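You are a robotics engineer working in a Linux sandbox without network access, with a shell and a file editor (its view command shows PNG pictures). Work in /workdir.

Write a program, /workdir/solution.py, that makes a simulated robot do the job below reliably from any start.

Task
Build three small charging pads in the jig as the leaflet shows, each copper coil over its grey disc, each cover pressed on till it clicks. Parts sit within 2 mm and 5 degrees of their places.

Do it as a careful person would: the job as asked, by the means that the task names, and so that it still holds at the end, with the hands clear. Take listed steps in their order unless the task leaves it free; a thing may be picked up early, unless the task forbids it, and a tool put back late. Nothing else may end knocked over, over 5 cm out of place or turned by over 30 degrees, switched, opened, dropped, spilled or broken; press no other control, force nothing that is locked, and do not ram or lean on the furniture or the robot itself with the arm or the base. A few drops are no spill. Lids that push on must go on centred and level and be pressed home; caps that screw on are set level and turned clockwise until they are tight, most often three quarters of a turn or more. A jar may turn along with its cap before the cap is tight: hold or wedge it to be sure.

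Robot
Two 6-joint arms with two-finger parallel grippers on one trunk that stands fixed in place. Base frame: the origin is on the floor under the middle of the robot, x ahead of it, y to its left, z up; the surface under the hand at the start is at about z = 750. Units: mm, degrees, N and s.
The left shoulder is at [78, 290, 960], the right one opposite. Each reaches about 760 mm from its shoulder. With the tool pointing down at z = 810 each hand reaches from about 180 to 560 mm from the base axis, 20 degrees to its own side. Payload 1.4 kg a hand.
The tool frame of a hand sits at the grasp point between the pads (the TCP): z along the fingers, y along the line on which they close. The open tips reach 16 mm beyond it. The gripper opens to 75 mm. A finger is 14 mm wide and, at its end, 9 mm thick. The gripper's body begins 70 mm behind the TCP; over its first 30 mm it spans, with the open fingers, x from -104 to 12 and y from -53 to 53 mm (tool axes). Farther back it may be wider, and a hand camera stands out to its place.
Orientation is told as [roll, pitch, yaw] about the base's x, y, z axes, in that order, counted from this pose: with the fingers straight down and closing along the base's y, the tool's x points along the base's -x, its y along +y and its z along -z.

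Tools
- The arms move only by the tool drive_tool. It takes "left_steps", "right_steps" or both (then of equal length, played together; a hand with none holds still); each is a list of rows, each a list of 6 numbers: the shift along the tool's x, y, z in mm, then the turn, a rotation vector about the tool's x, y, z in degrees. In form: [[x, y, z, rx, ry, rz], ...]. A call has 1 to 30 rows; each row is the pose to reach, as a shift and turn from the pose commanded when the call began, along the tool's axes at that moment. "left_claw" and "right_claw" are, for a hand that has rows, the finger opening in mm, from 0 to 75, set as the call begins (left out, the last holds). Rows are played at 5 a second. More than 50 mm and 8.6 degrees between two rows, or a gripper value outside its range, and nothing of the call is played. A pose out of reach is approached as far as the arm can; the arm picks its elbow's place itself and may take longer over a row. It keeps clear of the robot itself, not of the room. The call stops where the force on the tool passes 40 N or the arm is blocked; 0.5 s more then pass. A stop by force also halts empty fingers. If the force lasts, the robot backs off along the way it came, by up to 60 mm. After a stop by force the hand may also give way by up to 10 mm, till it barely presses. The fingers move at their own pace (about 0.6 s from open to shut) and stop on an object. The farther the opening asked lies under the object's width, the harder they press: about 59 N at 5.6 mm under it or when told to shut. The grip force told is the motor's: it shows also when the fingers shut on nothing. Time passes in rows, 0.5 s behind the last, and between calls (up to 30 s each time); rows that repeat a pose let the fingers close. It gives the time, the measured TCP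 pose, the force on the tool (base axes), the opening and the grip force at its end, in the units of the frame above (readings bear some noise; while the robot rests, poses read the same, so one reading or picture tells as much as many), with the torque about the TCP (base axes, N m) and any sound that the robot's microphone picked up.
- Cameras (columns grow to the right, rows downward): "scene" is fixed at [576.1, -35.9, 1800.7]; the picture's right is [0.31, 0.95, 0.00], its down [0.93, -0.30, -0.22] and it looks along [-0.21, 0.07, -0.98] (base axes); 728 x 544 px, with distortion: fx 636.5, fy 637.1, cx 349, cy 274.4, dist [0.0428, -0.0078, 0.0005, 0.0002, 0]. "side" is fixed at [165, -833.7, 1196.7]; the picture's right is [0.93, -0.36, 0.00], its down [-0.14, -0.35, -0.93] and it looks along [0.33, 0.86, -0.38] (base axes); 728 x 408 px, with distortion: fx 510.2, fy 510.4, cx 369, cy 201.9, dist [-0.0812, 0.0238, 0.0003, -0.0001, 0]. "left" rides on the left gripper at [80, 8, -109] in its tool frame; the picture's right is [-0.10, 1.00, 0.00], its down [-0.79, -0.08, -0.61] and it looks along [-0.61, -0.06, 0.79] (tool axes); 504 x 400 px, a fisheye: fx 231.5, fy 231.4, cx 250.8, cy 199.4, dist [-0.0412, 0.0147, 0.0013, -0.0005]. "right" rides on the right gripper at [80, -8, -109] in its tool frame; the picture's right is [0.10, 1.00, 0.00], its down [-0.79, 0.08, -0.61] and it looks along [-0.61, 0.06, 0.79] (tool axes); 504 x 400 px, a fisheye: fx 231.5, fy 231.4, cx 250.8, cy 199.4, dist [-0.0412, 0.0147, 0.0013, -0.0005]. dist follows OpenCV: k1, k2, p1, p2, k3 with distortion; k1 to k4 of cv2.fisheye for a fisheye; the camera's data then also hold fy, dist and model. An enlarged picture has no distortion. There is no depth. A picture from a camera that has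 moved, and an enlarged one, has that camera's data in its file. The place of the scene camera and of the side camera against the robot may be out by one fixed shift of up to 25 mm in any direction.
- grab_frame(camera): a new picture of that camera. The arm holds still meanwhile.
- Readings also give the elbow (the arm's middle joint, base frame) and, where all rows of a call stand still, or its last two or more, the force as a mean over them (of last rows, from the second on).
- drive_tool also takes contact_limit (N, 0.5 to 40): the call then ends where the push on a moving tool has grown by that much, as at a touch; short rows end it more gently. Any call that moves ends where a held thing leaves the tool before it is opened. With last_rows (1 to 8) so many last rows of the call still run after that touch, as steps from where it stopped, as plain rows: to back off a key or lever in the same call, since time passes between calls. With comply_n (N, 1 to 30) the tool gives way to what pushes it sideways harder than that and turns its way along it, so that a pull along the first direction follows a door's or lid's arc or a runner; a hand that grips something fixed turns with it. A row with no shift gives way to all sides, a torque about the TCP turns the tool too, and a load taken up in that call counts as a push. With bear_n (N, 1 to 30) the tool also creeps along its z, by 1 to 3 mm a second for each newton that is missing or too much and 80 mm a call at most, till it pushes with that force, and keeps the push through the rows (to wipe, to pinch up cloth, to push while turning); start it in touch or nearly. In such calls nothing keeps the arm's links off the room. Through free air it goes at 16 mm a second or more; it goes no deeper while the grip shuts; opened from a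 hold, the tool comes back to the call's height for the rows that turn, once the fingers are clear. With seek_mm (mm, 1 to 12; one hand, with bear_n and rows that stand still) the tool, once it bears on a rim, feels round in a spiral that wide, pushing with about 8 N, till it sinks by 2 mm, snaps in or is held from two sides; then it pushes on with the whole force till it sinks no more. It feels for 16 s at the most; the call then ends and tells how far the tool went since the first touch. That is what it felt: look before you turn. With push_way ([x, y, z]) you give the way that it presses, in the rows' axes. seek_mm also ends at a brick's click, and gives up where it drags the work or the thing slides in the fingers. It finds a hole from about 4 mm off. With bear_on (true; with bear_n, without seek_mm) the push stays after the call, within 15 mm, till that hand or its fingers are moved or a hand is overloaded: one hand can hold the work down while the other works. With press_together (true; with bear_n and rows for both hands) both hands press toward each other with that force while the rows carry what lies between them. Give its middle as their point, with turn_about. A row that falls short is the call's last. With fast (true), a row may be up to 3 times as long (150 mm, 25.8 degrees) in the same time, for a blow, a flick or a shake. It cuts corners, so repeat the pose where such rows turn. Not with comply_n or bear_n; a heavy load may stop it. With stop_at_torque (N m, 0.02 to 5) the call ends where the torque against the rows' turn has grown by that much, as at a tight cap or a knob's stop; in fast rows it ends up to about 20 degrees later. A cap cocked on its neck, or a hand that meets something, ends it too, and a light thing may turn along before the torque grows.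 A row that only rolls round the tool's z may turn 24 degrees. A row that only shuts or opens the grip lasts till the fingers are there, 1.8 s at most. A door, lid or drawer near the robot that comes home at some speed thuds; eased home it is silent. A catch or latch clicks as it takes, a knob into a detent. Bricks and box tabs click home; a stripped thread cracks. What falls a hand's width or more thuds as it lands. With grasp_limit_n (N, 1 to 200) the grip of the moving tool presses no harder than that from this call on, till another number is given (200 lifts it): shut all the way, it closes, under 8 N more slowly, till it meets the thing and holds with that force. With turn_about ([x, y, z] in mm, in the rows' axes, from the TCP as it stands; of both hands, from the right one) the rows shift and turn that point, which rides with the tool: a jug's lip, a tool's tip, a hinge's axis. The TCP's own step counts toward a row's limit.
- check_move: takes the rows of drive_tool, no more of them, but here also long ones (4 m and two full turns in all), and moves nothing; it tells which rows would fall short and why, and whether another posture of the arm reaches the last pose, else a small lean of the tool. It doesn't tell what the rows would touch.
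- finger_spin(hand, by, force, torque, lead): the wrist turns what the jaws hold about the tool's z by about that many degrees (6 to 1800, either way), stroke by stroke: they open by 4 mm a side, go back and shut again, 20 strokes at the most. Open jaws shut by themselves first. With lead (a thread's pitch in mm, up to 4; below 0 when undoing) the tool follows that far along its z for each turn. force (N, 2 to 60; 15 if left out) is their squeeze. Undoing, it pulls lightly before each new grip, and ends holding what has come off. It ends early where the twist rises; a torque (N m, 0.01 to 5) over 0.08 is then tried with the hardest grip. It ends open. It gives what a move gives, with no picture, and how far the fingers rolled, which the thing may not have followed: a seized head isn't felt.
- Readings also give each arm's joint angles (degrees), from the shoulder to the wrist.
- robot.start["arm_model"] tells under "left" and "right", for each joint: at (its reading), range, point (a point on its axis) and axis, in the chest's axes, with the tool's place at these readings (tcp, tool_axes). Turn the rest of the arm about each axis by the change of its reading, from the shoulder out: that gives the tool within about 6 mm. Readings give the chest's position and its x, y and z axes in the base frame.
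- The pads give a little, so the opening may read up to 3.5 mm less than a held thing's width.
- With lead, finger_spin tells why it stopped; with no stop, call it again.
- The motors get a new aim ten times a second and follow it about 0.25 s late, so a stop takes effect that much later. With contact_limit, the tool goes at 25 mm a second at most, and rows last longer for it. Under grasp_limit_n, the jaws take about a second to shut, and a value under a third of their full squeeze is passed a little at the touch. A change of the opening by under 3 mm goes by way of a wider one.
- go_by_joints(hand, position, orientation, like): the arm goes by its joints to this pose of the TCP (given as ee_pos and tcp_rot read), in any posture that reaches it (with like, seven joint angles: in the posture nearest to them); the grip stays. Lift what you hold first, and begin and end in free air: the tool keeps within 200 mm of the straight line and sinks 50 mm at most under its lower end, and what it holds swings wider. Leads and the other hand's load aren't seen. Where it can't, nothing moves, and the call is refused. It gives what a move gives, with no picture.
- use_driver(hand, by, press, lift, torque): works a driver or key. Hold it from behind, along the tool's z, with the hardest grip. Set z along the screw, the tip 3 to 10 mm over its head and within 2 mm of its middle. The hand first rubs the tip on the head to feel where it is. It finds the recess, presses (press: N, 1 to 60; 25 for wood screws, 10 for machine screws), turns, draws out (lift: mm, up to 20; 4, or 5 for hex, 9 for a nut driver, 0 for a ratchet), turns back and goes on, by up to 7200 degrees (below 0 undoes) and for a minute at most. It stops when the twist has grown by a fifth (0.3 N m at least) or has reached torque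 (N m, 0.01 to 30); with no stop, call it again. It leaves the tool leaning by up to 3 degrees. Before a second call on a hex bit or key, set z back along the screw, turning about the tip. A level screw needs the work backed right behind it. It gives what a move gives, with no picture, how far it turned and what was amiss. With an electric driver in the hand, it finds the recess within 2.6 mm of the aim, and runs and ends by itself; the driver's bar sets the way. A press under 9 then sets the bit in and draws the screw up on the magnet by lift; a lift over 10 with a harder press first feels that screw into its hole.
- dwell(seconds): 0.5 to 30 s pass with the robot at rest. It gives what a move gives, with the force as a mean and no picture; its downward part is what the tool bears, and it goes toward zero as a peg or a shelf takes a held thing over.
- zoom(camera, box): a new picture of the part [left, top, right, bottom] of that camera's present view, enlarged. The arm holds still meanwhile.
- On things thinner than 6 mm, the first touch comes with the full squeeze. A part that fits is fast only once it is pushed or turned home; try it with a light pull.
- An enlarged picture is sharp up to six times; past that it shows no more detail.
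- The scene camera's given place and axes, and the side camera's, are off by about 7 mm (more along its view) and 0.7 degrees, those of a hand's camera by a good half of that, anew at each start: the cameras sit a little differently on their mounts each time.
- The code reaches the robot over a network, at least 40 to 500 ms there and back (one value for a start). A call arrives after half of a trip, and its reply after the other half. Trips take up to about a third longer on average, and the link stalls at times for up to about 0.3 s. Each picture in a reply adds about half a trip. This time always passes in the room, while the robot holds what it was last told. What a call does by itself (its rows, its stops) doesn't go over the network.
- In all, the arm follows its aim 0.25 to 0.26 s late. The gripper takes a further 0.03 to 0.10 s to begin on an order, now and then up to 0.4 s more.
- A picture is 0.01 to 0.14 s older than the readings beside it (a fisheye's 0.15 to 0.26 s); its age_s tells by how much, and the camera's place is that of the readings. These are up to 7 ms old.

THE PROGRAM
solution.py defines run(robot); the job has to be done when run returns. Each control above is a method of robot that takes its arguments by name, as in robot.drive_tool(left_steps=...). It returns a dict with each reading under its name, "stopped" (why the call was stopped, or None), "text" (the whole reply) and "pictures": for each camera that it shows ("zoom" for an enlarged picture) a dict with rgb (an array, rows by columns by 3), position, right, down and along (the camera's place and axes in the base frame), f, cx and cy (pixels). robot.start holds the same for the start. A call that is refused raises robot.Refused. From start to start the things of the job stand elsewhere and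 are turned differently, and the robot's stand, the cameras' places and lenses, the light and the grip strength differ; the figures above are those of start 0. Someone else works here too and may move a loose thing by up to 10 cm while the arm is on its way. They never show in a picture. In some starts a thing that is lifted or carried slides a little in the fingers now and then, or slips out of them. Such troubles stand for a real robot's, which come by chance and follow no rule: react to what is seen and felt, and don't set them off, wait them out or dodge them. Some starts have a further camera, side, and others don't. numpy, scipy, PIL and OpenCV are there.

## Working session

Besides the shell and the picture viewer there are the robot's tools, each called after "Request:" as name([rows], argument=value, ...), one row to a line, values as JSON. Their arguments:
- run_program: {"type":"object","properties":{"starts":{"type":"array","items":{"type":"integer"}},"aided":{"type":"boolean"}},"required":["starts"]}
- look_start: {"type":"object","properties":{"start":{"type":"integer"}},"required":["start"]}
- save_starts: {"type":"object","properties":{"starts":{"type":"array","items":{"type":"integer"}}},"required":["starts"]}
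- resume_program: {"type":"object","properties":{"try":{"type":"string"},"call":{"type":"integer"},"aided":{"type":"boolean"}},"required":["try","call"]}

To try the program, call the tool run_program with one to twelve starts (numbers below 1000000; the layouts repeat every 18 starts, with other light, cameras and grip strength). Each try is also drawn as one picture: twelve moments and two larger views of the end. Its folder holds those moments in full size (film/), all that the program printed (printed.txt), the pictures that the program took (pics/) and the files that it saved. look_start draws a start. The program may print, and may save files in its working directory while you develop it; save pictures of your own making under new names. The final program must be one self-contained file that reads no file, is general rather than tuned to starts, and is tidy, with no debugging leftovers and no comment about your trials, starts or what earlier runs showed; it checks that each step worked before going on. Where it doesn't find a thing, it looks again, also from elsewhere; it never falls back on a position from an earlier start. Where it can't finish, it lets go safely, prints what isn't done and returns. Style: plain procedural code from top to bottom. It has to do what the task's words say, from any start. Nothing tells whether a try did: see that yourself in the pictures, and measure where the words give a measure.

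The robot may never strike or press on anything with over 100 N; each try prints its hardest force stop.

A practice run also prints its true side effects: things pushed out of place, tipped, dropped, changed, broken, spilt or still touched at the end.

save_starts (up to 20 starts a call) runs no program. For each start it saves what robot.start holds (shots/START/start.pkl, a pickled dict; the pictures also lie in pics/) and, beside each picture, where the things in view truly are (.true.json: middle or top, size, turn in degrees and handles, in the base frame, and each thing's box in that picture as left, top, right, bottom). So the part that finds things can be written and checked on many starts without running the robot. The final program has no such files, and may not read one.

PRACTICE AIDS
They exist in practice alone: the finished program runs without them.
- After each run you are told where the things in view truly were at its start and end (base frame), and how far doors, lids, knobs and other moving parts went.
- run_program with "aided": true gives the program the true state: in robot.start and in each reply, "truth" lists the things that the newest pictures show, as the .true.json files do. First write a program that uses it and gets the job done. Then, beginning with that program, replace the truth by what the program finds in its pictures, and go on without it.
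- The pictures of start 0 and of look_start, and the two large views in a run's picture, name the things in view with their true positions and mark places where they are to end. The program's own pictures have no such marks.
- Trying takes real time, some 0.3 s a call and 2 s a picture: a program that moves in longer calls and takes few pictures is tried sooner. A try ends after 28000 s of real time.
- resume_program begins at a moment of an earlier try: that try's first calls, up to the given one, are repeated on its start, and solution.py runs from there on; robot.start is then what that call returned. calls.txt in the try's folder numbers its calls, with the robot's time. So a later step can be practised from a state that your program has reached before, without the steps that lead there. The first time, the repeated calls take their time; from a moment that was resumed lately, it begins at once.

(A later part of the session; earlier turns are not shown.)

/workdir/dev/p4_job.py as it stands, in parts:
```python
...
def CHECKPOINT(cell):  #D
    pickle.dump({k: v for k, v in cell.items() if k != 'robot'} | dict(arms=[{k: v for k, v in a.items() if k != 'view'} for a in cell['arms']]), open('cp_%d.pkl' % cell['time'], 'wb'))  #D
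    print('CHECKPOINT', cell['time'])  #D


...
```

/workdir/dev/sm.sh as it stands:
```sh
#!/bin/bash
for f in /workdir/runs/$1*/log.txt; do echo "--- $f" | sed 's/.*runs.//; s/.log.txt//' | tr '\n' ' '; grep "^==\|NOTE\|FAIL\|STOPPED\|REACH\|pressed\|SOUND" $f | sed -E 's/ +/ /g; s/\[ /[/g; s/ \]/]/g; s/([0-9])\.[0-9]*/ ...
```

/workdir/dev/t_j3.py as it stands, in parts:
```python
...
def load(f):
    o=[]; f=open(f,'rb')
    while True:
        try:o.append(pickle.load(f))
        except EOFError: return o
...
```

Request:
run_program(starts=[54,55,56,57,58,59,60,61,62,63,64,65], aided=true)

```text
start 54: the program ran to its end; ended at 2423 s after 1051 calls; force stops 0; side effects: none; picture: runs/029_start54/film.png
truly, at the start (base frame, mm): bottom shell middle [365.0, 333.0, 771.0], turned -4.0 degrees; ferrite disc middle [526.0, 177.0, 767.0], turned -89.0 degrees; copper coil middle [528.0, -51.0, 767.0], turned -89.0 degrees; circuit board middle [450.0, 86.0, 768.0], turned -89.0 degrees; bottom shell middle [465.0, 327.0, 771.0], turned -4.0 degrees; ferrite disc middle [527.0, 101.0, 767.0], turned -89.0 degrees; copper coil middle [529.0, -127.0, 767.0], turned -89.0 degrees; circuit board middle [451.0, -14.0, 768.0], turned -89.0 degrees; bottom shell middle [564.0, 320.0, 771.0], turned -4.0 degrees; ferrite disc middle [527.0, 25.0, 767.0], turned -89.0 degrees; copper coil middle [529.0, -203.0, 767.0], turned -89.0 degrees; circuit board middle [452.0, -114.0, 768.0], turned -89.0 degrees; top cover middle [364.0, -322.0, 771.0], turned -4.0 degrees; top cover middle [464.0, -329.0, 771.0], turned -4.0 degrees; top cover middle [563.0, -336.0, 771.0], turned -4.0 degrees; peg board middle [498.0, -13.0, 761.0], turned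 -89.0 degrees
truly, at the end (base frame, mm): bottom shell middle [350.0, 91.0, 773.0], turned -90.0 degrees; ferrite disc middle [366.0, 90.0, 773.0], turned -36.0 degrees; copper coil middle [366.0, 91.0, 775.0], turned -124.0 degrees; circuit board middle [331.0, 90.0, 774.0], turned -91.0 degrees; bottom shell middle [350.0, -10.0, 773.0], turned -90.0 degrees; ferrite disc middle [366.0, -10.0, 773.0], turned -125.0 degrees; copper coil middle [366.0, -109.0, 775.0], turned -83.0 degrees; circuit board middle [331.0, -10.0, 774.0], turned -90.0 degrees; bottom shell middle [350.0, -109.0, 773.0], turned -90.0 degrees; ferrite disc middle [366.0, -109.0, 773.0], turned -82.0 degrees; copper coil middle [366.0, -10.0, 775.0], turned -92.0 degrees; circuit board middle [331.0, -110.0, 774.0], turned -90.0 degrees; top cover middle [364.0, -322.0, 771.0], turned -4.0 degrees; top cover middle [464.0, -329.0, 771.0], turned -4.0 degrees; top cover middle [563.0, -336.0, 771.0], turned -4.0 degrees; post cap middle [325.0, 445.0, 757.0], turned -90.0 degrees
[4, 4, 4] 0 2423.2

start 55: the program ran to its end; ended at 1621 s after 797 calls; force stops 0; side effects: none; picture: runs/029_start55/film.png
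truly, at the start (base frame, mm): bottom shell middle [389.0, 326.0, 771.0], turned -6.0 degrees; ferrite disc middle [588.0, 194.0, 767.0], turned -90.0 degrees; copper coil middle [586.0, -34.0, 767.0], turned -90.0 degrees; circuit board middle [510.0, 105.0, 768.0], turned -90.0 degrees; bottom shell middle [488.0, 316.0, 771.0], turned -6.0 degrees; ferrite disc middle [587.0, 118.0, 767.0], turned -90.0 degrees; copper coil middle [585.0, -110.0, 767.0], turned -90.0 degrees; circuit board middle [509.0, 5.0, 768.0], turned -90.0 degrees; bottom shell middle [588.0, 307.0, 771.0], turned -6.0 degrees; ferrite disc middle [586.0, 42.0, 767.0], turned -90.0 degrees; copper coil middle [585.0, -186.0, 767.0], turned -90.0 degrees; circuit board middle [508.0, -95.0, 768.0], turned -90.0 degrees; top cover middle [411.0, -331.0, 771.0], turned 8.0 degrees; top cover middle [510.0, -317.0, 771.0], turned 8.0 degrees; top cover middle [609.0, -303.0, 771.0], turned 8.0 degrees; shell board middle [489.0, 323.0, 758.0], turned -96.0 degrees
truly, at the end (base frame, mm): bottom shell middle [400.0, -110.0, 773.0], turned -90.0 degrees; ferrite disc middle [416.0, 91.0, 773.0], turned -148.0 degrees; copper coil middle [417.0, -110.0, 775.0], turned -99.0 degrees; circuit board middle [381.0, 90.0, 774.0], turned -90.0 degrees; bottom shell middle [400.0, -10.0, 773.0], turned -90.0 degrees; ferrite disc middle [416.0, -109.0, 773.0], turned -107.0 degrees; copper coil middle [416.0, 90.0, 775.0], turned -56.0 degrees; circuit board middle [381.0, -9.0, 774.0], turned -90.0 degrees; bottom shell middle [400.0, 90.0, 773.0], turned -90.0 degrees; ferrite disc middle [416.0, -9.0, 773.0], turned -55.0 degrees; copper coil middle [416.0, -10.0, 775.0], turned -11.0 degrees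; circuit board middle [381.0, -110.0, 774.0], turned -90.0 degrees; top cover middle [411.0, -331.0, 771.0], turned 8.0 degrees; top cover middle [510.0, -317.0, 771.0], turned 8.0 degrees; top cover middle [609.0, -303.0, 771.0], turned 8.0 degrees; post cap middle [375.0, 445.0, 757.0], turned -90.0 degrees
[4, 4, 4] 0 1621.4

start 56: the program ran to its end; ended at 1603 s after 803 calls; force stops 0; side effects: none; picture: runs/029_start56/film.png
truly, at the start (base frame, mm): bottom shell middle [405.0, 317.0, 771.0], turned 3.0 degrees; ferrite disc middle [578.0, 193.0, 767.0], turned -90.0 degrees; copper coil middle [579.0, -35.0, 767.0], turned -90.0 degrees; circuit board middle [501.0, 103.0, 768.0], turned -90.0 degrees; bottom shell middle [505.0, 322.0, 771.0], turned 3.0 degrees; ferrite disc middle [578.0, 117.0, 767.0], turned -90.0 degrees; copper coil middle [579.0, -111.0, 767.0], turned -90.0 degrees; circuit board middle [501.0, 3.0, 768.0], turned -90.0 degrees; bottom shell middle [605.0, 327.0, 771.0], turned 3.0 degrees; ferrite disc middle [578.0, 41.0, 767.0], turned -90.0 degrees; copper coil middle [579.0, -187.0, 767.0], turned -90.0 degrees; circuit board middle [502.0, -97.0, 768.0], turned -90.0 degrees; top cover middle [399.0, -314.0, 771.0], turned 3.0 degrees; top cover middle [499.0, -308.0, 771.0], turned 3.0 degrees; top cover middle [598.0, -303.0, 771.0], turned 3.0 degrees; post cap middle [375.0, 445.0, 757.0], turned -90.0 degrees
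truly, at the end (base frame, mm): bottom shell middle [400.0, -110.0, 773.0], turned -90.0 degrees; ferrite disc middle [416.0, 90.0, 773.0], turned -168.0 degrees; copper coil middle [416.0, -110.0, 775.0], turned -12.0 degrees; circuit board middle [381.0, 90.0, 774.0], turned -90.0 degrees; bottom shell middle [400.0, -10.0, 773.0], turned -90.0 degrees; ferrite disc middle [416.0, -110.0, 773.0], turned -41.0 degrees; copper coil middle [416.0, 90.0, 775.0], turned -116.0 degrees; circuit board middle [381.0, -11.0, 774.0], turned -90.0 degrees; bottom shell middle [400.0, 90.0, 773.0], turned -90.0 degrees; ferrite disc middle [416.0, -10.0, 773.0], turned -46.0 degrees; copper coil middle [416.0, -11.0, 775.0], turned -40.0 degrees; circuit board middle [381.0, -110.0, 774.0], turned -90.0 degrees; top cover middle [399.0, -314.0, 771.0], turned 3.0 degrees; top cover middle [499.0, -308.0, 771.0], turned 3.0 degrees; top cover middle [598.0, -303.0, 771.0], turned 3.0 degrees; post cap middle [375.0, 445.0, 757.0], turned -90.0 degrees
[4, 4, 4] 0 1602.9

start 57: the program ran to its end; ended at 2550 s after 1221 calls; force stops 1, the hardest at 40 N; side effects: none; picture: runs/029_start57/film.png
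truly, at the start (base frame, mm): bottom shell middle [383.0, 365.0, 771.0], turned 5.0 degrees; ferrite disc middle [587.0, 216.0, 767.0], turned -89.0 degrees; copper coil middle [591.0, -12.0, 767.0], turned -89.0 degrees; circuit board middle [512.0, 125.0, 768.0], turned -89.0 degrees; bottom shell middle [482.0, 374.0, 771.0], turned 5.0 degrees; ferrite disc middle [588.0, 140.0, 767.0], turned -89.0 degrees; copper coil middle [592.0, -88.0, 767.0], turned -89.0 degrees; circuit board middle [513.0, 25.0, 768.0], turned -89.0 degrees; bottom shell middle [582.0, 382.0, 771.0], turned 5.0 degrees; ferrite disc middle [590.0, 64.0, 767.0], turned -89.0 degrees; copper coil middle [593.0, -164.0, 767.0], turned -89.0 degrees; circuit board middle [515.0, -75.0, 768.0], turned -89.0 degrees; top cover middle [461.0, -283.0, 771.0], turned 3.0 degrees; top cover middle [561.0, -279.0, 771.0], turned 3.0 degrees; top cover middle [660.0, -274.0, 771.0], turned 3.0 degrees; shell board middle [482.0, 380.0, 758.0], turned -85.0 degrees
truly, at the end (base frame, mm): bottom shell middle [400.0, -60.0, 773.0], turned -90.0 degrees; ferrite disc middle [416.0, 140.0, 773.0], turned 13.0 degrees; copper coil middle [416.0, -60.0, 775.0], turned -94.0 degrees; circuit board middle [381.0, 139.0, 774.0], turned -90.0 degrees; bottom shell middle [400.0, 140.0, 773.0], turned -90.0 degrees; ferrite disc middle [416.0, -59.0, 773.0], turned -69.0 degrees; copper coil middle [416.0, 140.0, 775.0], turned -92.0 degrees; circuit board middle [471.0, 29.0, 751.0], turned -90.0 degrees; bottom shell middle [400.0, 40.0, 773.0], turned -90.0 degrees; ferrite disc middle [416.0, 40.0, 773.0], turned -67.0 degrees; copper coil middle [416.0, 40.0, 775.0], turned -73.0 degrees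; circuit board middle [381.0, -59.0, 774.0], turned -90.0 degrees; top cover middle [461.0, -283.0, 771.0], turned 3.0 degrees; top cover middle [561.0, -279.0, 771.0], turned 3.0 degrees; top cover middle [660.0, -274.0, 771.0], turned 3.0 degrees; post cap middle [375.0, 495.0, 757.0], turned -90.0 degrees
[4, 3, 4] 0 2550.0

start 58: the program ran to its end; ended at 1761 s after 825 calls; force stops 1, the hardest at 40 N; side effects: none; picture: runs/029_start58/film.png
truly, at the start (base frame, mm): bottom shell middle [299.0, 305.0, 771.0], turned -3.0 degrees; ferrite disc middle [493.0, 192.0, 767.0], turned -89.0 degrees; copper coil middle [495.0, -36.0, 767.0], turned -89.0 degrees; circuit board middle [417.0, 101.0, 768.0], turned -89.0 degrees; bottom shell middle [399.0, 300.0, 771.0], turned -3.0 degrees; ferrite disc middle [494.0, 116.0, 767.0], turned -89.0 degrees; copper coil middle [496.0, -112.0, 767.0], turned -89.0 degrees; circuit board middle [418.0, 1.0, 768.0], turned -89.0 degrees; bottom shell middle [499.0, 295.0, 771.0], turned -3.0 degrees; ferrite disc middle [494.0, 40.0, 767.0], turned -89.0 degrees; copper coil middle [497.0, -188.0, 767.0], turned -89.0 degrees; circuit board middle [419.0, -99.0, 768.0], turned -89.0 degrees; top cover middle [264.0, -307.0, 771.0], turned -1.0 degrees; top cover middle [364.0, -308.0, 771.0], turned -1.0 degrees; top cover middle [464.0, -309.0, 771.0], turned -1.0 degrees; post cap middle [275.0, 445.0, 757.0], turned -90.0 degrees
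truly, at the end (base frame, mm): bottom shell middle [300.0, -110.0, 773.0], turned -90.0 degrees; ferrite disc middle [316.0, 90.0, 773.0], turned -42.0 degrees; copper coil middle [316.0, -110.0, 775.0], turned -85.0 degrees; circuit board middle [420.0, 62.0, 757.0], turned 93.0 degrees; bottom shell middle [300.0, 90.0, 773.0], turned -90.0 degrees; ferrite disc middle [316.0, -10.0, 773.0], turned -82.0 degrees; copper coil middle [316.0, -11.0, 775.0], turned -71.0 degrees; circuit board middle [281.0, -10.0, 774.0], turned -91.0 degrees; bottom shell middle [300.0, -10.0, 773.0], turned -90.0 degrees; ferrite disc middle [316.0, -109.0, 773.0], turned -13.0 degrees; copper coil middle [317.0, 90.0, 775.0], turned -78.0 degrees; circuit board middle [281.0, -110.0, 774.0], turned -90.0 degrees; top cover middle [264.0, -307.0, 771.0], turned -1.0 degrees; top cover middle [364.0, -308.0, 771.0], turned -1.0 degrees; top cover middle [464.0, -309.0, 771.0], turned -1.0 degrees; post cap middle [275.0, 445.0, 757.0], turned -90.0 degrees
[3, 4, 4] 0 1760.4

start 59: the program ran to its end; ended at 3050 s after 1575 calls; force stops 0; side effects: none; picture: runs/029_start59/film.png
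truly, at the start (base frame, mm): bottom shell middle [356.0, 268.0, 771.0], turned -1.0 degrees; ferrite disc middle [540.0, 145.0, 767.0], turned -90.0 degrees; copper coil middle [540.0, -83.0, 767.0], turned -90.0 degrees; circuit board middle [463.0, 55.0, 768.0], turned -90.0 degrees; bottom shell middle [456.0, 266.0, 771.0], turned -1.0 degrees; ferrite disc middle [540.0, 69.0, 767.0], turned -90.0 degrees; copper coil middle [540.0, -159.0, 767.0], turned -90.0 degrees; circuit board middle [463.0, -45.0, 768.0], turned -90.0 degrees; bottom shell middle [556.0, 263.0, 771.0], turned -1.0 degrees; ferrite disc middle [540.0, -7.0, 767.0], turned -90.0 degrees; copper coil middle [541.0, -235.0, 767.0], turned -90.0 degrees; circuit board middle [463.0, -145.0, 768.0], turned -90.0 degrees; top cover middle [404.0, -374.0, 771.0], turned 1.0 degrees; top cover middle [504.0, -372.0, 771.0], turned 1.0 degrees; top cover middle [604.0, -370.0, 771.0], turned 1.0 degrees; post cap middle [325.0, 395.0, 757.0], turned -90.0 degrees
truly, at the end (base frame, mm): bottom shell middle [350.0, -160.0, 773.0], turned -90.0 degrees; ferrite disc middle [366.0, 41.0, 773.0], turned -103.0 degrees; copper coil middle [349.0, -158.0, 776.0], turned -102.0 degrees; circuit board middle [379.0, 102.0, 756.0], turned 77.0 degrees; bottom shell middle [350.0, -60.0, 773.0], turned -90.0 degrees; ferrite disc middle [367.0, -60.0, 773.0], turned -56.0 degrees; copper coil middle [366.0, -61.0, 775.0], turned -56.0 degrees; circuit board middle [332.0, -61.0, 774.0], turned -91.0 degrees; bottom shell middle [350.0, 40.0, 773.0], turned -90.0 degrees; ferrite disc middle [366.0, -159.0, 773.0], turned -101.0 degrees; copper coil middle [366.0, 41.0, 775.0], turned -57.0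 degrees; circuit board middle [331.0, -160.0, 777.0], turned -90.0 degrees; top cover middle [404.0, -374.0, 771.0], turned 1.0 degrees; top cover middle [504.0, -372.0, 771.0], turned 1.0 degrees; top cover middle [604.0, -370.0, 771.0], turned 1.0 degrees; post cap middle [325.0, 395.0, 757.0], turned -90.0 degrees
[3, 4, 3] 0 3050.4

start 60: the program ran to its end; ended at 1816 s after 818 calls; force stops 0; side effects: none; picture: runs/029_start60/film.png
truly, at the start (base frame, mm): bottom shell middle [373.0, 256.0, 771.0], turned 1.0 degrees; ferrite disc middle [542.0, 142.0, 767.0], turned -91.0 degrees; copper coil middle [539.0, -86.0, 767.0], turned -91.0 degrees; circuit board middle [464.0, 52.0, 768.0], turned -91.0 degrees; bottom shell middle [473.0, 258.0, 771.0], turned 1.0 degrees; ferrite disc middle [541.0, 66.0, 767.0], turned -91.0 degrees; copper coil middle [538.0, -162.0, 767.0], turned -91.0 degrees; circuit board middle [463.0, -48.0, 768.0], turned -91.0 degrees; bottom shell middle [573.0, 259.0, 771.0], turned 1.0 degrees; ferrite disc middle [540.0, -10.0, 767.0], turned -91.0 degrees; copper coil middle [538.0, -238.0, 767.0], turned -91.0 degrees; circuit board middle [462.0, -148.0, 768.0], turned -91.0 degrees; top cover middle [328.0, -371.0, 771.0], turned 4.0 degrees; top cover middle [428.0, -364.0, 771.0], turned 4.0 degrees; top cover middle [527.0, -357.0, 771.0], turned 4.0 degrees; post cap middle [325.0, 395.0, 757.0], turned -90.0 degrees
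truly, at the end (base frame, mm): bottom shell middle [350.0, -160.0, 773.0], turned -90.0 degrees; ferrite disc middle [366.0, 39.0, 773.0], turned -136.0 degrees; copper coil middle [366.0, -160.0, 775.0], turned -102.0 degrees; circuit board middle [443.0, 26.0, 757.0], turned 6.0 degrees; bottom shell middle [350.0, -60.0, 773.0], turned -90.0 degrees; ferrite disc middle [366.0, -59.0, 773.0], turned -31.0 degrees; copper coil middle [366.0, -60.0, 775.0], turned -35.0 degrees; circuit board middle [331.0, -60.0, 774.0], turned -90.0 degrees; bottom shell middle [350.0, 40.0, 773.0], turned -90.0 degrees; ferrite disc middle [366.0, -160.0, 773.0], turned -125.0 degrees; copper coil middle [366.0, 40.0, 775.0], turned -140.0 degrees; circuit board middle [331.0, -160.0, 774.0], turned -90.0 degrees; top cover middle [328.0, -371.0, 771.0], turned 4.0 degrees; top cover middle [428.0, -364.0, 771.0], turned 4.0 degrees; top cover middle [527.0, -357.0, 771.0], turned 4.0 degrees; post cap middle [325.0, 395.0, 757.0], turned -90.0 degrees
[3, 4, 4] 0 1816.3

start 61: the program ran to its end; ended at 3702 s after 1587 calls; force stops 0; side effects: none; picture: runs/029_start61/film.png
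truly, at the start (base frame, mm): bottom shell middle [422.0, 323.0, 771.0], turned 0.0 degrees; ferrite disc middle [588.0, 176.0, 767.0], turned -89.0 degrees; copper coil middle [591.0, -52.0, 767.0], turned -89.0 degrees; circuit board middle [512.0, 85.0, 768.0], turned -89.0 degrees; bottom shell middle [522.0, 323.0, 771.0], turned 0.0 degrees; ferrite disc middle [589.0, 100.0, 767.0], turned -89.0 degrees; copper coil middle [593.0, -128.0, 767.0], turned -89.0 degrees; circuit board middle [514.0, -15.0, 768.0], turned -89.0 degrees; bottom shell middle [622.0, 324.0, 771.0], turned 0.0 degrees; ferrite disc middle [590.0, 24.0, 767.0], turned -89.0 degrees; copper coil middle [594.0, -204.0, 767.0], turned -89.0 degrees; circuit board middle [515.0, -115.0, 768.0], turned -89.0 degrees; top cover middle [370.0, -310.0, 771.0], turned 0.0 degrees; top cover middle [470.0, -309.0, 771.0], turned 0.0 degrees; top cover middle [570.0, -308.0, 771.0], turned 0.0 degrees; post cap middle [375.0, 445.0, 757.0], turned -90.0 degrees
truly, at the end (base frame, mm): bottom shell middle [400.0, -110.0, 773.0], turned -90.0 degrees; ferrite disc middle [416.0, 91.0, 773.0], turned -124.0 degrees; copper coil middle [416.0, -109.0, 775.0], turned -110.0 degrees; circuit board middle [506.0, 89.0, 764.0], turned -89.0 degrees; bottom shell middle [400.0, -10.0, 773.0], turned -90.0 degrees; ferrite disc middle [416.0, -109.0, 773.0], turned -62.0 degrees; copper coil middle [416.0, 91.0, 775.0], turned -93.0 degrees; circuit board middle [381.0, -110.0, 774.0], turned -90.0 degrees; bottom shell middle [400.0, 91.0, 773.0], turned -90.0 degrees; ferrite disc middle [416.0, -11.0, 773.0], turned -124.0 degrees; copper coil middle [416.0, -11.0, 775.0], turned -11.0 degrees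; circuit board middle [381.0, 91.0, 773.0], turned -90.0 degrees; top cover middle [370.0, -310.0, 771.0], turned 0.0 degrees; top cover middle [470.0, -309.0, 771.0], turned 0.0 degrees; top cover middle [570.0, -308.0, 771.0], turned 0.0 degrees; post cap middle [375.0, 445.0, 757.0], turned -90.0 degrees
[3, 3, 4] 0 3701.7

start 62: the program ran to its end; ended at 2636 s after 1426 calls; force stops 0; side effects: none; picture: runs/029_start62/film.png
truly, at the start (base frame, mm): bottom shell middle [366.0, 377.0, 771.0], turned -5.0 degrees; ferrite disc middle [596.0, 218.0, 767.0], turned -91.0 degrees; copper coil middle [592.0, -10.0, 767.0], turned -91.0 degrees; circuit board middle [517.0, 130.0, 768.0], turned -91.0 degrees; bottom shell middle [465.0, 367.0, 771.0], turned -5.0 degrees; ferrite disc middle [594.0, 142.0, 767.0], turned -91.0 degrees; copper coil middle [590.0, -86.0, 767.0], turned -91.0 degrees; circuit board middle [515.0, 30.0, 768.0], turned -91.0 degrees; bottom shell middle [565.0, 358.0, 771.0], turned -5.0 degrees; ferrite disc middle [593.0, 66.0, 767.0], turned -91.0 degrees; copper coil middle [589.0, -162.0, 767.0], turned -91.0 degrees; circuit board middle [514.0, -70.0, 768.0], turned -91.0 degrees; top cover middle [371.0, -277.0, 771.0], turned 0.0 degrees; top cover middle [471.0, -277.0, 771.0], turned 0.0 degrees; top cover middle [571.0, -276.0, 771.0], turned 0.0 degrees; cover board middle [471.0, -277.0, 758.0], turned -90.0 degrees
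truly, at the end (base frame, mm): bottom shell middle [400.0, 140.0, 773.0], turned -90.0 degrees; ferrite disc middle [416.0, 140.0, 773.0], turned -78.0 degrees; copper coil middle [417.0, -59.0, 775.0], turned -125.0 degrees; circuit board middle [533.0, 118.0, 763.0], turned 174.0 degrees; bottom shell middle [400.0, 40.0, 773.0], turned -90.0 degrees; ferrite disc middle [416.0, 40.0, 773.0], turned -162.0 degrees; copper coil middle [417.0, 140.0, 775.0], turned -72.0 degrees; circuit board middle [381.0, 40.0, 774.0], turned -90.0 degrees; bottom shell middle [400.0, -60.0, 773.0], turned -90.0 degrees; ferrite disc middle [417.0, -60.0, 773.0], turned -67.0 degrees; copper coil middle [416.0, 41.0, 775.0], turned -94.0 degrees; circuit board middle [382.0, -59.0, 774.0], turned -89.0 degrees; top cover middle [371.0, -277.0, 771.0], turned 0.0 degrees; top cover middle [471.0, -277.0, 771.0], turned 0.0 degrees; top cover middle [571.0, -276.0, 771.0], turned 0.0 degrees; post cap middle [375.0, 495.0, 757.0], turned -90.0 degrees
[3, 4, 4] 0 2636.2

start 63: the program ran to its end; ended at 2398 s after 1234 calls; force stops 0; side effects: none; picture: runs/029_start63/film.png
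truly, at the start (base frame, mm): bottom shell middle [360.0, 283.0, 771.0], turned 2.0 degrees; ferrite disc middle [532.0, 130.0, 767.0], turned -89.0 degrees; copper coil middle [534.0, -98.0, 767.0], turned -89.0 degrees; circuit board middle [455.0, 39.0, 768.0], turned -89.0 degrees; bottom shell middle [460.0, 286.0, 771.0], turned 2.0 degrees; ferrite disc middle [532.0, 54.0, 767.0], turned -89.0 degrees; copper coil middle [534.0, -174.0, 767.0], turned -89.0 degrees; circuit board middle [456.0, -61.0, 768.0], turned -89.0 degrees; bottom shell middle [560.0, 289.0, 771.0], turned 2.0 degrees; ferrite disc middle [533.0, -22.0, 767.0], turned -89.0 degrees; copper coil middle [535.0, -250.0, 767.0], turned -89.0 degrees; circuit board middle [457.0, -161.0, 768.0], turned -89.0 degrees; top cover middle [310.0, -370.0, 771.0], turned 0.0 degrees; top cover middle [410.0, -370.0, 771.0], turned 0.0 degrees; top cover middle [510.0, -371.0, 771.0], turned 0.0 degrees; peg board middle [503.0, -61.0, 761.0], turned -89.0 degrees
truly, at the end (base frame, mm): bottom shell middle [350.0, -160.0, 773.0], turned -90.0 degrees; ferrite disc middle [366.0, 40.0, 773.0], turned -57.0 degrees; copper coil middle [366.0, -160.0, 775.0], turned -12.0 degrees; circuit board middle [418.0, 47.0, 763.0], turned -25.0 degrees; bottom shell middle [350.0, 40.0, 773.0], turned -90.0 degrees; ferrite disc middle [366.0, -60.0, 773.0], turned -4.0 degrees; copper coil middle [366.0, -60.0, 775.0], turned -124.0 degrees; circuit board middle [331.0, -59.0, 774.0], turned -91.0 degrees; bottom shell middle [350.0, -59.0, 773.0], turned -90.0 degrees; ferrite disc middle [366.0, -161.0, 773.0], turned -45.0 degrees; copper coil middle [366.0, 40.0, 775.0], turned -96.0 degrees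; circuit board middle [331.0, -160.0, 774.0], turned -90.0 degrees; top cover middle [310.0, -370.0, 771.0], turned 0.0 degrees; top cover middle [410.0, -370.0, 771.0], turned 0.0 degrees; top cover middle [510.0, -371.0, 771.0], turned 0.0 degrees; arm collar middle [325.0, 515.0, 765.0], turned -90.0 degrees
[3, 4, 4] 0 2398.4

start 64: the program ran to its end; ended at 2547 s after 1093 calls; force stops 0; side effects: none; picture: runs/029_start64/film.png
truly, at the start (base frame, mm): bottom shell middle [403.0, 329.0, 771.0], turned -10.0 degrees; ferrite disc middle [541.0, 190.0, 767.0], turned -91.0 degrees; copper coil middle [537.0, -38.0, 767.0], turned -91.0 degrees; circuit board middle [463.0, 102.0, 768.0], turned -91.0 degrees; bottom shell middle [501.0, 312.0, 771.0], turned -10.0 degrees; ferrite disc middle [540.0, 114.0, 767.0], turned -91.0 degrees; copper coil middle [536.0, -114.0, 767.0], turned -91.0 degrees; circuit board middle [461.0, 2.0, 768.0], turned -91.0 degrees; bottom shell middle [600.0, 296.0, 771.0], turned -10.0 degrees; ferrite disc middle [539.0, 38.0, 767.0], turned -91.0 degrees; copper coil middle [535.0, -190.0, 767.0], turned -91.0 degrees; circuit board middle [459.0, -98.0, 768.0], turned -91.0 degrees; top cover middle [340.0, -322.0, 771.0], turned 3.0 degrees; top cover middle [440.0, -318.0, 771.0], turned 3.0 degrees; top cover middle [540.0, -313.0, 771.0], turned 3.0 degrees; post cap middle [325.0, 445.0, 757.0], turned -90.0 degrees
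truly, at the end (base frame, mm): bottom shell middle [350.0, -110.0, 773.0], turned -90.0 degrees; ferrite disc middle [366.0, 91.0, 773.0], turned -91.0 degrees; copper coil middle [366.0, 91.0, 775.0], turned -101.0 degrees; circuit board middle [331.0, 90.0, 773.0], turned -90.0 degrees; bottom shell middle [350.0, 90.0, 773.0], turned -90.0 degrees; ferrite disc middle [366.0, -10.0, 773.0], turned -91.0 degrees; copper coil middle [366.0, -110.0, 775.0], turned -95.0 degrees; circuit board middle [331.0, -10.0, 774.0], turned -91.0 degrees; bottom shell middle [350.0, -10.0, 773.0], turned -90.0 degrees; ferrite disc middle [366.0, -110.0, 773.0], turned -79.0 degrees; copper coil middle [366.0, -10.0, 775.0], turned -102.0 degrees; circuit board middle [331.0, -110.0, 774.0], turned -90.0 degrees; top cover middle [340.0, -322.0, 771.0], turned 3.0 degrees; top cover middle [440.0, -318.0, 771.0], turned 3.0 degrees; top cover middle [540.0, -313.0, 771.0], turned 3.0 degrees; post cap middle [325.0, 445.0, 757.0], turned -90.0 degrees
[3, 4, 4] 0 2546.3

start 65: the program ran to its end; ended at 2302 s after 1010 calls; force stops 0; side effects: none; picture: runs/029_start65/film.png
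truly, at the start (base frame, mm): bottom shell middle [353.0, 393.0, 771.0], turned 3.0 degrees; ferrite disc middle [547.0, 288.0, 767.0], turned -90.0 degrees; copper coil middle [545.0, 60.0, 767.0], turned -90.0 degrees; circuit board middle [469.0, 199.0, 768.0], turned -90.0 degrees; bottom shell middle [453.0, 398.0, 771.0], turned 3.0 degrees; ferrite disc middle [546.0, 212.0, 767.0], turned -90.0 degrees; copper coil middle [545.0, -16.0, 767.0], turned -90.0 degrees; circuit board middle [469.0, 99.0, 768.0], turned -90.0 degrees; bottom shell middle [553.0, 403.0, 771.0], turned 3.0 degrees; ferrite disc middle [546.0, 136.0, 767.0], turned -90.0 degrees; copper coil middle [545.0, -92.0, 767.0], turned -90.0 degrees; circuit board middle [468.0, -1.0, 768.0], turned -90.0 degrees; top cover middle [325.0, -199.0, 771.0], turned -8.0 degrees; top cover middle [424.0, -214.0, 771.0], turned -8.0 degrees; top cover middle [523.0, -228.0, 771.0], turned -8.0 degrees; cover board middle [424.0, -214.0, 758.0], turned -98.0 degrees
truly, at the end (base frame, mm): bottom shell middle [350.0, 190.0, 773.0], turned -90.0 degrees; ferrite disc middle [366.0, 190.0, 773.0], turned -89.0 degrees; copper coil middle [366.0, 190.0, 775.0], turned -135.0 degrees; circuit board middle [331.0, 190.0, 774.0], turned -90.0 degrees; bottom shell middle [350.0, 90.0, 773.0], turned -90.0 degrees; ferrite disc middle [366.0, -10.0, 773.0], turned -79.0 degrees; copper coil middle [366.0, -10.0, 775.0], turned -112.0 degrees; circuit board middle [331.0, -11.0, 774.0], turned -90.0 degrees; bottom shell middle [350.0, -10.0, 773.0], turned -90.0 degrees; ferrite disc middle [366.0, 90.0, 773.0], turned -91.0 degrees; copper coil middle [366.0, 91.0, 775.0], turned -21.0 degrees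; circuit board middle [331.0, 91.0, 774.0], turned -90.0 degrees; top cover middle [325.0, -199.0, 771.0], turned -8.0 degrees; top cover middle [424.0, -214.0, 771.0], turned -8.0 degrees; top cover middle [523.0, -228.0, 771.0], turned -8.0 degrees; post cap middle [325.0, 545.0, 757.0], turned -90.0 degrees
[4, 4, 4] 0 2302.1
```

```bash
cd /workdir; cat > dev/ep.sh <<'E'
#!/bin/bash
# ep.sh RUN_START : one line per drop episode
for f in /workdir/runs/$1*/log.txt; do echo "--- $f" | sed 's/.*runs.//; s/.log.txt//' | tr '\n' ' '; awk '/^== lay/{s=s "L"; next} /^==/{k=$2; s=s "c"} /test drop/{s=s "D"} /NOTE slipped/{s=s "S"} /NOTE lost/{s=s "?"} /NOTE found/{s=s "f" $NF} /not seated/{s=s "n"} /FAIL/{s=s "FAIL"} /CHECKPOINT/{printf "%s:%s ", substr(k,1,2), s; s=""}' $f; echo; done
E
chmod +x dev/ep.sh; dev/ep.sh 029 | sed 's/sh:c* //g; s/cD//g'
```

```text
029_start54 di:?f30c?f25LcS?f1c di:?f34cc di:?f36c co:c?f25L?f5c co:?f30c co:?f28cS?f26cc bo:?f1c bo:?f15c bo:?f20ccc 
029_start55 di:?f35Lcc di:?f1c di:?f34cc co:?f36c co:?f1c co:?f10c bo:?f2c bo:?f12c bo:?f28c 
029_start56 di:?f31c di:?f1c di:?f19c co:?f0c co:?f31c co:?f0c bo:?f2c bo:?f4cc?f3c bo:?f0c 
029_start57 di:?f3c di:?f1cS?f13c di:?f4c co:cS?f2?f37Lc co:?f25c???f1c co:?f23c bo:?f34cS??f33cccS?f44LLcS?f36cLLLFAIL bo:c?f25L?f1Lc bo:?f0c 
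029_start58 di:?f20c di:?f1c di:?f33c co:?f38c co:?f24cc co:?f1c bo:?f1cc bo:?f0c bo:c????FAIL 
029_start59 di:?f0c di:?f1c di:?f10ccc co:?f19c co:?f26cn co:?f29c bo:c?f12?f35cLLLLLL?f42L?f31ccFAIL bo:?f1c bo:?f8cccccccccccFAIL 
029_start60 di:?f1c di:?f4c di:?f1c co:?f18c co:?f16c co:?f0c bo:????FAIL bo:?f0c bo:?f29c 
029_start61 di:?f34Lcc di:?f1c di:?f14cS?f14c co:?f39Lc co:?f0c co:cS?f17c?f16c bo:?f2c bo:c?f12??f41c?f45ccccS??f22ccc???f22L?f21LFAIL bo:??f25LccccccccccFAIL 
029_start62 di:?f1c di:?f10c di:?f0cc co:?f32Lc co:?f10cnc co:?f1cS?f10c bo:?f0c bo:?f23c bo:c?f33cLLL?f41cLcLLL?f39cFAIL 
029_start63 di:?f22c di:?f18c di:?f35c co:?f1cc co:?f16ccc co:?f21cn bo:c?f24L?f0c bo:????f46LccccccccccFAIL bo:?f4c 
029_start64 di:?f1c di:?f33c di:?f28c co:?f0c co:?f38c co:?f0c bo:?f4 bo:?f0c bo:?f22cccccccccccFAIL 
029_start65 di:?f23c di:?f12cncc di:?f9c co:??f1cc co:?f10c co:?f17c bo:?f22Lc bo:?f1c bo:?f23c 
```

```bash
cd /workdir; cat > dev/fl.sh <<'E'
#!/bin/bash
# fl.sh RUN_START kind-regex [which] : condensed log of failed episodes
awk -v want="${3:-FAIL}" '/^==|NOTE (lost|found|slip|test|not|far)|above|inspect|closed|lay at|FAIL|placed|  down|STOPPED/ || ($0 ~ "true " k) {l=$0; gsub(/ +/," ",l); buf=buf NR ":" substr(l,1,125) "\n"} /CHECKPOINT/{if(buf ~ want) printf "%s\n", buf; buf=""}' k="$2" /workdir/runs/$1/log.txt | sed -E 's/([0-9]{2,})\.[0-9]+/\1/g; s/(inspect \[[^ ]+ [^ ]+)[^]]*/\1/'
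E
chmod +x dev/fl.sh; dev/fl.sh 029_start58 circuit; dev/fl.sh 029_start60 circuit;  dev/fl.sh 029_start64 circuit | head -50
```

```text
971:== board [414 99 766. ] to [279 90] left (0, 0, 0, -2.2) 4 1602
981:NOTE lost board [414 99 766. ]
982: above [('0.34 0.41', [552, -33], 7), ('0.32 0.42', [553, 113], 8), ('0.33 0.40', [552, 11], 7), ('0.17 0.70', [4
986: inspect [0.29 0.25] [-60 -3.97 -19 -14 19 -4.71]
992:NOTE lost board [414 99 766. ]
993: above [('0.39 0.69', [593, -59], 2), ('0.31 0.86', [586, 163], 2), ('0.35 0.68', [589, -90], 4), ('0.30 0.64', [
997: inspect [0.29 0.28] [ 0.57 -16 7.96 -2.32 38 0.64]
1003:NOTE lost board [414 99 766. ]
1004: above [('0.41 0.74', [707, 210], 7), ('0.40 0.64', [603, -13], 2), ('0.36 0.65', [600, -44], 4), ('0.29 0.73', [
1006:STOPPED stopped in row 21 (left hand): the force on the tool passed its limit at 40 N (the readings are from after the stop);
1010: inspect [0.03] [0.]
1016:NOTE lost board [414 99 766. ]
1017: above [('0.42 0.73', [707, 209], 7), ('0.40 0.64', [603, -14], 1), ('0.35 0.65', [600, -44], 5), ('0.29 0.74', [
1021: inspect [0.19 0.18] [-17 -9.29 9.47 -2.91 25 -6.33]
1022:FAIL board 0

740:== board [482 71 766. ] to [350 58 ] left (5, 0, 0, -2.2) 10 1295
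752: closed 43
754: true circuit board [462, 53, 791] yaw -91 tilt 1
758:NOTE test drop [422 56 811]
764:NOTE lost board [422 56 766. ]
765: above [('0.39 0.82', [461, 44], 5), ('0.31 0.58', [471, -20], 10), ('0.23 0.76', [341, 47], 4), ('0.25 0.68', [3
768: true circuit board [444, 26, 757] yaw 6.0 tilt 161
770: inspect [0.32 0.32] [ 1.68 -0.05 -9.3 10 -13 1.17]
776:NOTE lost board [422 56 766. ]
777: above [('0.39 0.82', [461, 44], 5), ('0.31 0.57', [471, -20], 10), ('0.23 0.75', [341, 47], 4), ('0.25 0.69', [3
781: inspect [0.34 0.34] [-6.55 -3.38 10 -0.72 41 -0.4 ]
787:NOTE lost board [422 56 766. ]
788: above [('0.37 0.60', [666, 132], 12), ('0.37 0.59', [662, 103], 12), ('0.34 0.55', [663, 32], 2), ('0.31 0.55', 
792: inspect [0.14 0.12] [ -1.22 -20 10 5.89 -31 2.74]
798:NOTE lost board [422 56 766. ]
799: above [('0.39 0.61', [663, 101], 13), ('0.37 0.59', [667, 130], 12), ('0.32 0.58', [663, 31], 1), ('0.30 0.56', 
803: inspect [0.33 0.33] [ 12 -0.48 8.97 -1.14 -48 -3.54]
804:FAIL board 0

831:== board [461 113 766. ] to [330 99] left (0, 0, 0, -2.2) 4 1603
846: closed 43
848: true circuit board [462, 102, 792] yaw -91 tilt 0
852:NOTE test drop [404 106 805]
858:NOTE lost board [404 106 766. ]
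859: above [('0.37 0.89', [437, 111], 4), ('0.36 0.52', [308, -7.0], 6), ('0.25 0.68', [321, 13], 6)]
862: true circuit board [441, 100, 755] yaw -100 tilt 139
864: inspect [0.45 0.45] [ 1.73 -0.58 -9.69 -2.63 -22 -0.83]
865:NOTE found [438 110 756] yaw -9 tilt 22
866:== board [438 110 756] to [329 99] left (0, 0, 0, -2.2) 16 1681
887: closed 43
889: true circuit board [442, 103, 780] yaw -100 tilt 140
894: true circuit board [332, 90, 816] yaw -90 tilt 179
897: true circuit board [332, 90, 786] yaw -90 tilt 180
901: true circuit board [334, 89, 780] yaw -90 tilt 180
905: true circuit board [332, 89, 780] yaw -90 tilt 180
909: true circuit board [333, 89, 779] yaw -90 tilt 179
914: true circuit board [331, 90, 774] yaw -90 tilt 180
916: down 2 [-0.01 -0.04 2.54 -1.25 -1.3 -0.9 ] lowest 2.35 [-5.1 3.8 3.1]
919: true circuit board [331, 90, 773] yaw -90 tilt 167
921: inspect [0.48 0.45] [ 0.41 -0.02 -0.82 0.01 -11 0.74]
922: placed [ 0.35 -0.06 1.72 -1.13 -12 -0.32] tilt 12
923:== board [330 99 773] to [330 99] left (-5, 0, 0, -2.2) 12 1776
935: closed 42
937: true circuit board [333, 90, 799] yaw -90 tilt 167
942: true circuit board [331, 90, 816] yaw -90 tilt 179
945: true circuit board [332, 91, 787] yaw -90 tilt 180
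949: true circuit board [334, 88, 781] yaw -90 tilt 179
956: true circuit board [331, 91, 774] yaw -90 tilt 180
958: down 2 [ 0.15 -0.11 2.3 -1.38 -1.75 -0.95] lowest 2.19 [-5.4 3. 2.9]
962: inspect [0.49 0.43] [ 0.41 0.13 -0.72 0.51 -12 0.92]
963: placed [ 0.48 -0.04 1.57 -0.74 -14 -0.23] tilt 14
964:== board [330 99 773] to [330 99] left (-5, 0, 0, -2.2) 13 1854
976: closed 43
978: true circuit board [331, 92, 797] yaw -90 tilt 168
982: true circuit board [330, 91, 816] yaw -90 tilt 180
983: true circuit board [331, 91, 816] yaw -90 tilt 180
986: true circuit board [331, 90, 787] yaw -90 tilt 180
990: true circuit board [333, 89, 780] yaw -90 tilt 180
995: down 2 [ 0.32 0.05 1.89 -0.79 -2.06 -0.42] lowest 1.43 [-2.9 2.4 3.9]
998: true circuit board [331, 91, 773] yaw -90 tilt 167
1000: inspect [0.49 0.48] [ 0.27 0.09 -0.36 0.14 -11 0.31]
1001: placed [ 0.5 0.11 1.53 -0.59 -13 -0.22] tilt 13
1002:== board [330 99 773] to [330 99] left (-5, 0, 0, -2.2) 13 1924
1014: closed 43
1019: true circuit board [331, 91, 816] yaw -90 tilt 179
1022: true circuit board [331, 91, 786] yaw -90 tilt 180
1026: true circuit board [332, 90, 780] yaw -90 tilt 180
1030: true circuit board [333, 90, 781] yaw -90 tilt 179
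1034: true circuit board [331, 91, 774] yaw -90 tilt 179
```

```bash
cd /workdir; for s in 54 55 56 57 58 59 60 61 62 63 64 65; do awk -v s=$s '/^== board/{b=1} b&&/test drop|NOTE slipped/{w=$2} w&&/true circuit/{l=$0; sub(/ *true circuit board /,"",l); printf "%s %s %s | ", s, w, l; w=""} END{print ""}' runs/029_start$s/log.txt; done | sed 's/\.0 / /g; s/yaw //g; s/tilt /t/g; s/[0-9][0-9] test //g'; sed -n 955,985p runs/029_start58/log.txt | cut -c1-160 | grep -v "move\|servo"; grep -n "true circuit" runs/029_start58/log.txt | tail -22 | cut -c1-80 | grep -v "yaw -9[01]"
```

```text
[399, -9, 775] -84 t0 | [391, 89, 777] -87 t15 | [428, -108, 756] -76 t17 | 
[476, -2, 752] -91 t0 | [436, -98, 778] -87 t12 | [490, 105, 758] -78 t25 | 
[434, -7, 778] -89 t0 | [461, -109, 760] -89 t0 | [499, 104, 768] -90 t0 | 
[468, 39, 755] -87 t158 | 57 slipped [471, 29, 751] -90 t167 | 57 slipped [514, -60, 790] -86 t22 | [505, -29, 758] -90 t0 | [508, 132, 768] -94 t0 | 
[420, -3, 768] -89 t0 | [422, -96, 768] -89 t0 | 
[379, 102, 756] 77 t165 | [469, -48, 768] -101 t0 | [396, -157, 775] -91 t8 | 
[444, 26, 757] 6 t161 | [466, -51, 768] -89 t0 | [323, -160, 777] -90 t28 | 
[479, -42, 752] -81 t0 | [496, -39, 759] 25 t156 | 61 slipped [511, 86, 794] -89 t1 | [506, 89, 764] -89 t98 | 
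[483, 32, 752] -78 t0 | [489, -75, 756] -98 t19 | 
[489, -10, 758] -90 t0 | [416, 49, 762] -30 t149 | [339, -165, 779] -90 t5 | 
[331, -10, 774] -91 t0 | [460, -95, 768] -85 t0 | [441, 100, 755] -100 t139 | 
[368, 46, 769] -98 t22 | [471, 104, 768] -80 t0 | [336, 187, 778] -89 t25 | 
      true circuit board [283, -108, 784] yaw -90.0 tilt 0
  look 230 r 0.58 0.57 off [ 0.36 -0.11  0.08  0.06 -0.01 -0.04] pe:0.86/68 di:0.59/23 di:0.53/58 di:0.38/136 co:0.45/28 co:0.58/91 co:0.50/269 bo:0.55/157 ji:0
      true bottom shell [299, -110, 773] yaw -90.0 tilt 0
      true circuit board [281, -110, 779] yaw -90.0 tilt 1
  look 231 r 0.57 0.57 off [ 0.64 -0.39  0.12  0.01 -0.05 -0.12] pe:0.86/67 di:0.60/17 di:0.50/60 di:0.42/199 co:0.34/17 co:0.58/93 co:0.51/305 bo:0.55/160 ji:0
  down 2 [ 0.14 -0.28  3.57 -0.47 -0.3  -0.33] lowest 3.78 [-4.2 -2.9  3.9]
      true circuit board [281, -110, 774] yaw -90.0 tilt 0
  look 232 r 0.59 0.57 off [-0.06 -0.18 -0.07 -0.02  0.05 -0.02] pe:0.85/75 di:0.54/33 di:0.50/73 di:0.40/192 co:0.57/56 co:0.53/84 co:0.53/286 bo:0.55/143 ji:0
  inspect [0.59 0.56 0.56 0.36 0.24 0.22] [-0.22 -0.07 -3.33  0.82  0.07  0.03]
  placed [-0.21 -0.31  0.24  0.35 -0.23 -0.3 ] tilt 0.4
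CHECKPOINT 1602.8
== board [414.39  99.64 766.  ] to [279.38  90.23] left (0, 0, 0, -2.2) 4 1602.8
  look 234 l 0.51 0.51 off [-0.27  0.42 -0.08 -0.07  0.04 -0.01] pe:0.70/173 di:0.40/85 di:0.38/80 co:0.48/203 co:0.49/127 bo:0.15/129 bo:0.56/50 ji:0.58/280 sh
  tray peg board 0.53 [ 0.43 -0.15  0.    0.   -0.    0.03]
  tray cover rack 0.70 [ 0.27 -0.57  0.    0.    0.    0.  ]
  tray shell rack 0.79 [-0.42  0.97  0.    0.    0.   -0.1 ]
NOTE lost board [414.39  99.64 766.  ]
  above [('0.34 0.41', [552.0, -33.0], 7), ('0.32 0.42', [553.0, 113.0], 8), ('0.33 0.40', [552.0, 11.0], 7), ('0.17 0.70', [405.0, 60.0], 1)]
  view left [  0.    -0.   -29.47] [379.56 123.96 816.  ]
  look 235 l 0.52 0.52 off [ 0.67 -0.17  0.59  0.06 -0.04  0.16] pe:0.66/285 di:0.40/115 di:0.39/53 co:0.49/164 co:0.51/99 bo:0.43/66 ji:0.56/602 sh:0.86/65 sh:
906:      true circuit board [419, -99, 794] yaw -89.0 tilt 1
920:      true circuit board [422, -96, 768] yaw -89.0 tilt 0
945:      true circuit board [422, -98, 792] yaw -89.0 tilt 1
```

```bash
cd /workdir; dev/fl.sh 029_start59 copper "not seated" | tail -32; grep -n "true copper" runs/029_start59/log.txt | awk '$0 ~ /, -1[56][0-9],/' | tail -12 | cut -c1-80; python - <<'E'
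import pickle,glob,cv2,numpy as np
from PIL import Image
rows=[]
for s,xy in ((58,(405,60)),(60,(461,44)),(57,(471,29)),(59,(379,102))):
    d=f'/workdir/runs/029_start{s}'
    first=pickle.load(open(d+'/top.pkl','rb'))['rgb']
    fs=sorted(glob.glob(d+'/lost*.pkl'),key=lambda f:int(f.split('lost')[-1][:-4]))
    L=[pickle.load(open(f,'rb')) for f in fs]
    L=[l for l in L if l[1]=='board']
    top=L[1 if s==57 else 0][0]['rgb']
    a,b=(cv2.GaussianBlur(np.log(i+25.),(0,0),1.5) for i in (first,top))
    diff=np.abs(a-b).max(2)
    r,c=int((xy[0]-190)*1.5),int((xy[1]+540)*1.5)
    crop=lambda i:i[r-150:r+150,c-150:c+150]
    rows.append(np.vstack([crop(top),crop(np.repeat(np.clip(diff*600,0,255).astype(np.uint8)[...,None],3,2))]))
Image.fromarray(np.hstack(rows)).save('/workdir/a.png')
E
```

```text
683: true copper coil [369, -59, 782] yaw -54 tilt 0
685: down 7 [ 1.58 0.74 7.08 0.05 -0.38 0.43] lowest 7.11 [4. 2.2 5.4]
691: down 2 [ 1.84 0.86 7.14 0.12 -0.47 0.69] lowest 7.08 [-4.3 -4.4 2.6]
693: true copper coil [369, -58, 782] yaw -55 tilt 0
695: down 7 [ 1.8 0.86 7.15 -0.08 -0.31 0.26] lowest 7.08 [-5.2 -2.8 5.6]
702: down 2 [ 1.94 0.94 7.27 0.06 -0.23 -0.01] lowest 7.38 [-1.8 -1.9 2.7]
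705: down 7 [ 1.85 0.95 7.23 -0.08 -0.13 -0.09] lowest 7.38 [-5.1 -3.2 6.6]
711: down 2 [ 2.16 1.19 7.18 0.13 -0.24 0.05] lowest 7.31 [-3.7 -2.5 3.1]
714: down 7 [ 2.14 1.21 7.09 -0.03 -0.08 -0.47] lowest 7.31 [-3. -3.7 5.8]
719: true copper coil [367, -60, 818] yaw -55 tilt 1
722: true copper coil [366, -60, 788] yaw -55 tilt 1
726: true copper coil [367, -59, 782] yaw -55 tilt 1
730: true copper coil [368, -58, 783] yaw -55 tilt 0
734: true copper coil [368, -58, 782] yaw -55 tilt 0
736: down 2 [ 1.24 1.36 6.86 0.06 -0.15 0.49] lowest 6.79 [-4.4 -3. 3.6]
738: true copper coil [368, -58, 781] yaw -55 tilt 1
740: down 7 [ 1.36 1.33 6.66 -0.14 0.14 0.18] lowest 6.79 [-4.8 -4.1 7.1]
742: true copper coil [368, -58, 782] yaw -55 tilt 1
747: down 2 [ 1.39 1.37 6.95 -0.35 0.16 0.06] lowest 6.96 [-1.8 -2.2 3.3]
750: down 7 [ 1.36 1.42 6.68 -0.34 0.36 0.41] lowest 6.96 [-3.8 -2.2 6.3]
757: down 2 [ 1.61 1.67 6.52 -0.13 0.2 0.34] lowest 6.79 [-2.8 -1.9 3. ]
760: down 7 [ 1.71 1.64 6.46 -0.32 0.34 -0.22] lowest 6.79 [-4. -4.3 5.2]
762: true copper coil [369, -58, 782] yaw -55 tilt 1
767: down 2 [ 1.96 1.75 6.44 -0.25 0.29 -0.99] lowest 6.78 [-3.2 -1.8 3.5]
772: true copper coil [369, -58, 783] yaw -54 tilt 1
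777: down 2 [ 1.8 1.16 6.74 -0.57 0.38 0.34] lowest 6.66 [-3.6 -3. 2.6]
780: down 7 [ 1.82 1.12 6.68 -0.17 -0.32 0.36] lowest 6.66 [2.6 0.8 5.3]
783:NOTE not seated
789: true copper coil [366, -61, 775] yaw -56 tilt 0
791: inspect [0.57 0.55] [-0.24 -2.44 -5.63 -0.61 -1.93 -0.01]
792: placed [-0.53 -0.53 0.01 -0.66 -1.91 -0.67] tilt 2.0

560:      true copper coil [368, -159, 783] yaw -106.0 tilt 2
564:      true copper coil [369, -158, 783] yaw -105.0 tilt 1
568:      true copper coil [368, -158, 780] yaw -105.0 tilt 2
572:      true copper coil [367, -159, 780] yaw -105.0 tilt 1
576:      true copper coil [368, -158, 782] yaw -105.0 tilt 1
580:      true copper coil [369, -159, 782] yaw -104.0 tilt 1
584:      true copper coil [368, -159, 780] yaw -104.0 tilt 1
589:      true copper coil [366, -160, 775] yaw -107.0 tilt 0
619:      true copper coil [540, -159, 787] yaw -84.0 tilt 1
1381:      true copper coil [350, -159, 776] yaw -103.0 tilt 10
1400:      true copper coil [349, -159, 776] yaw -103.0 tilt 10
1598:      true copper coil [349, -158, 776] yaw -102.0 tilt 10
```

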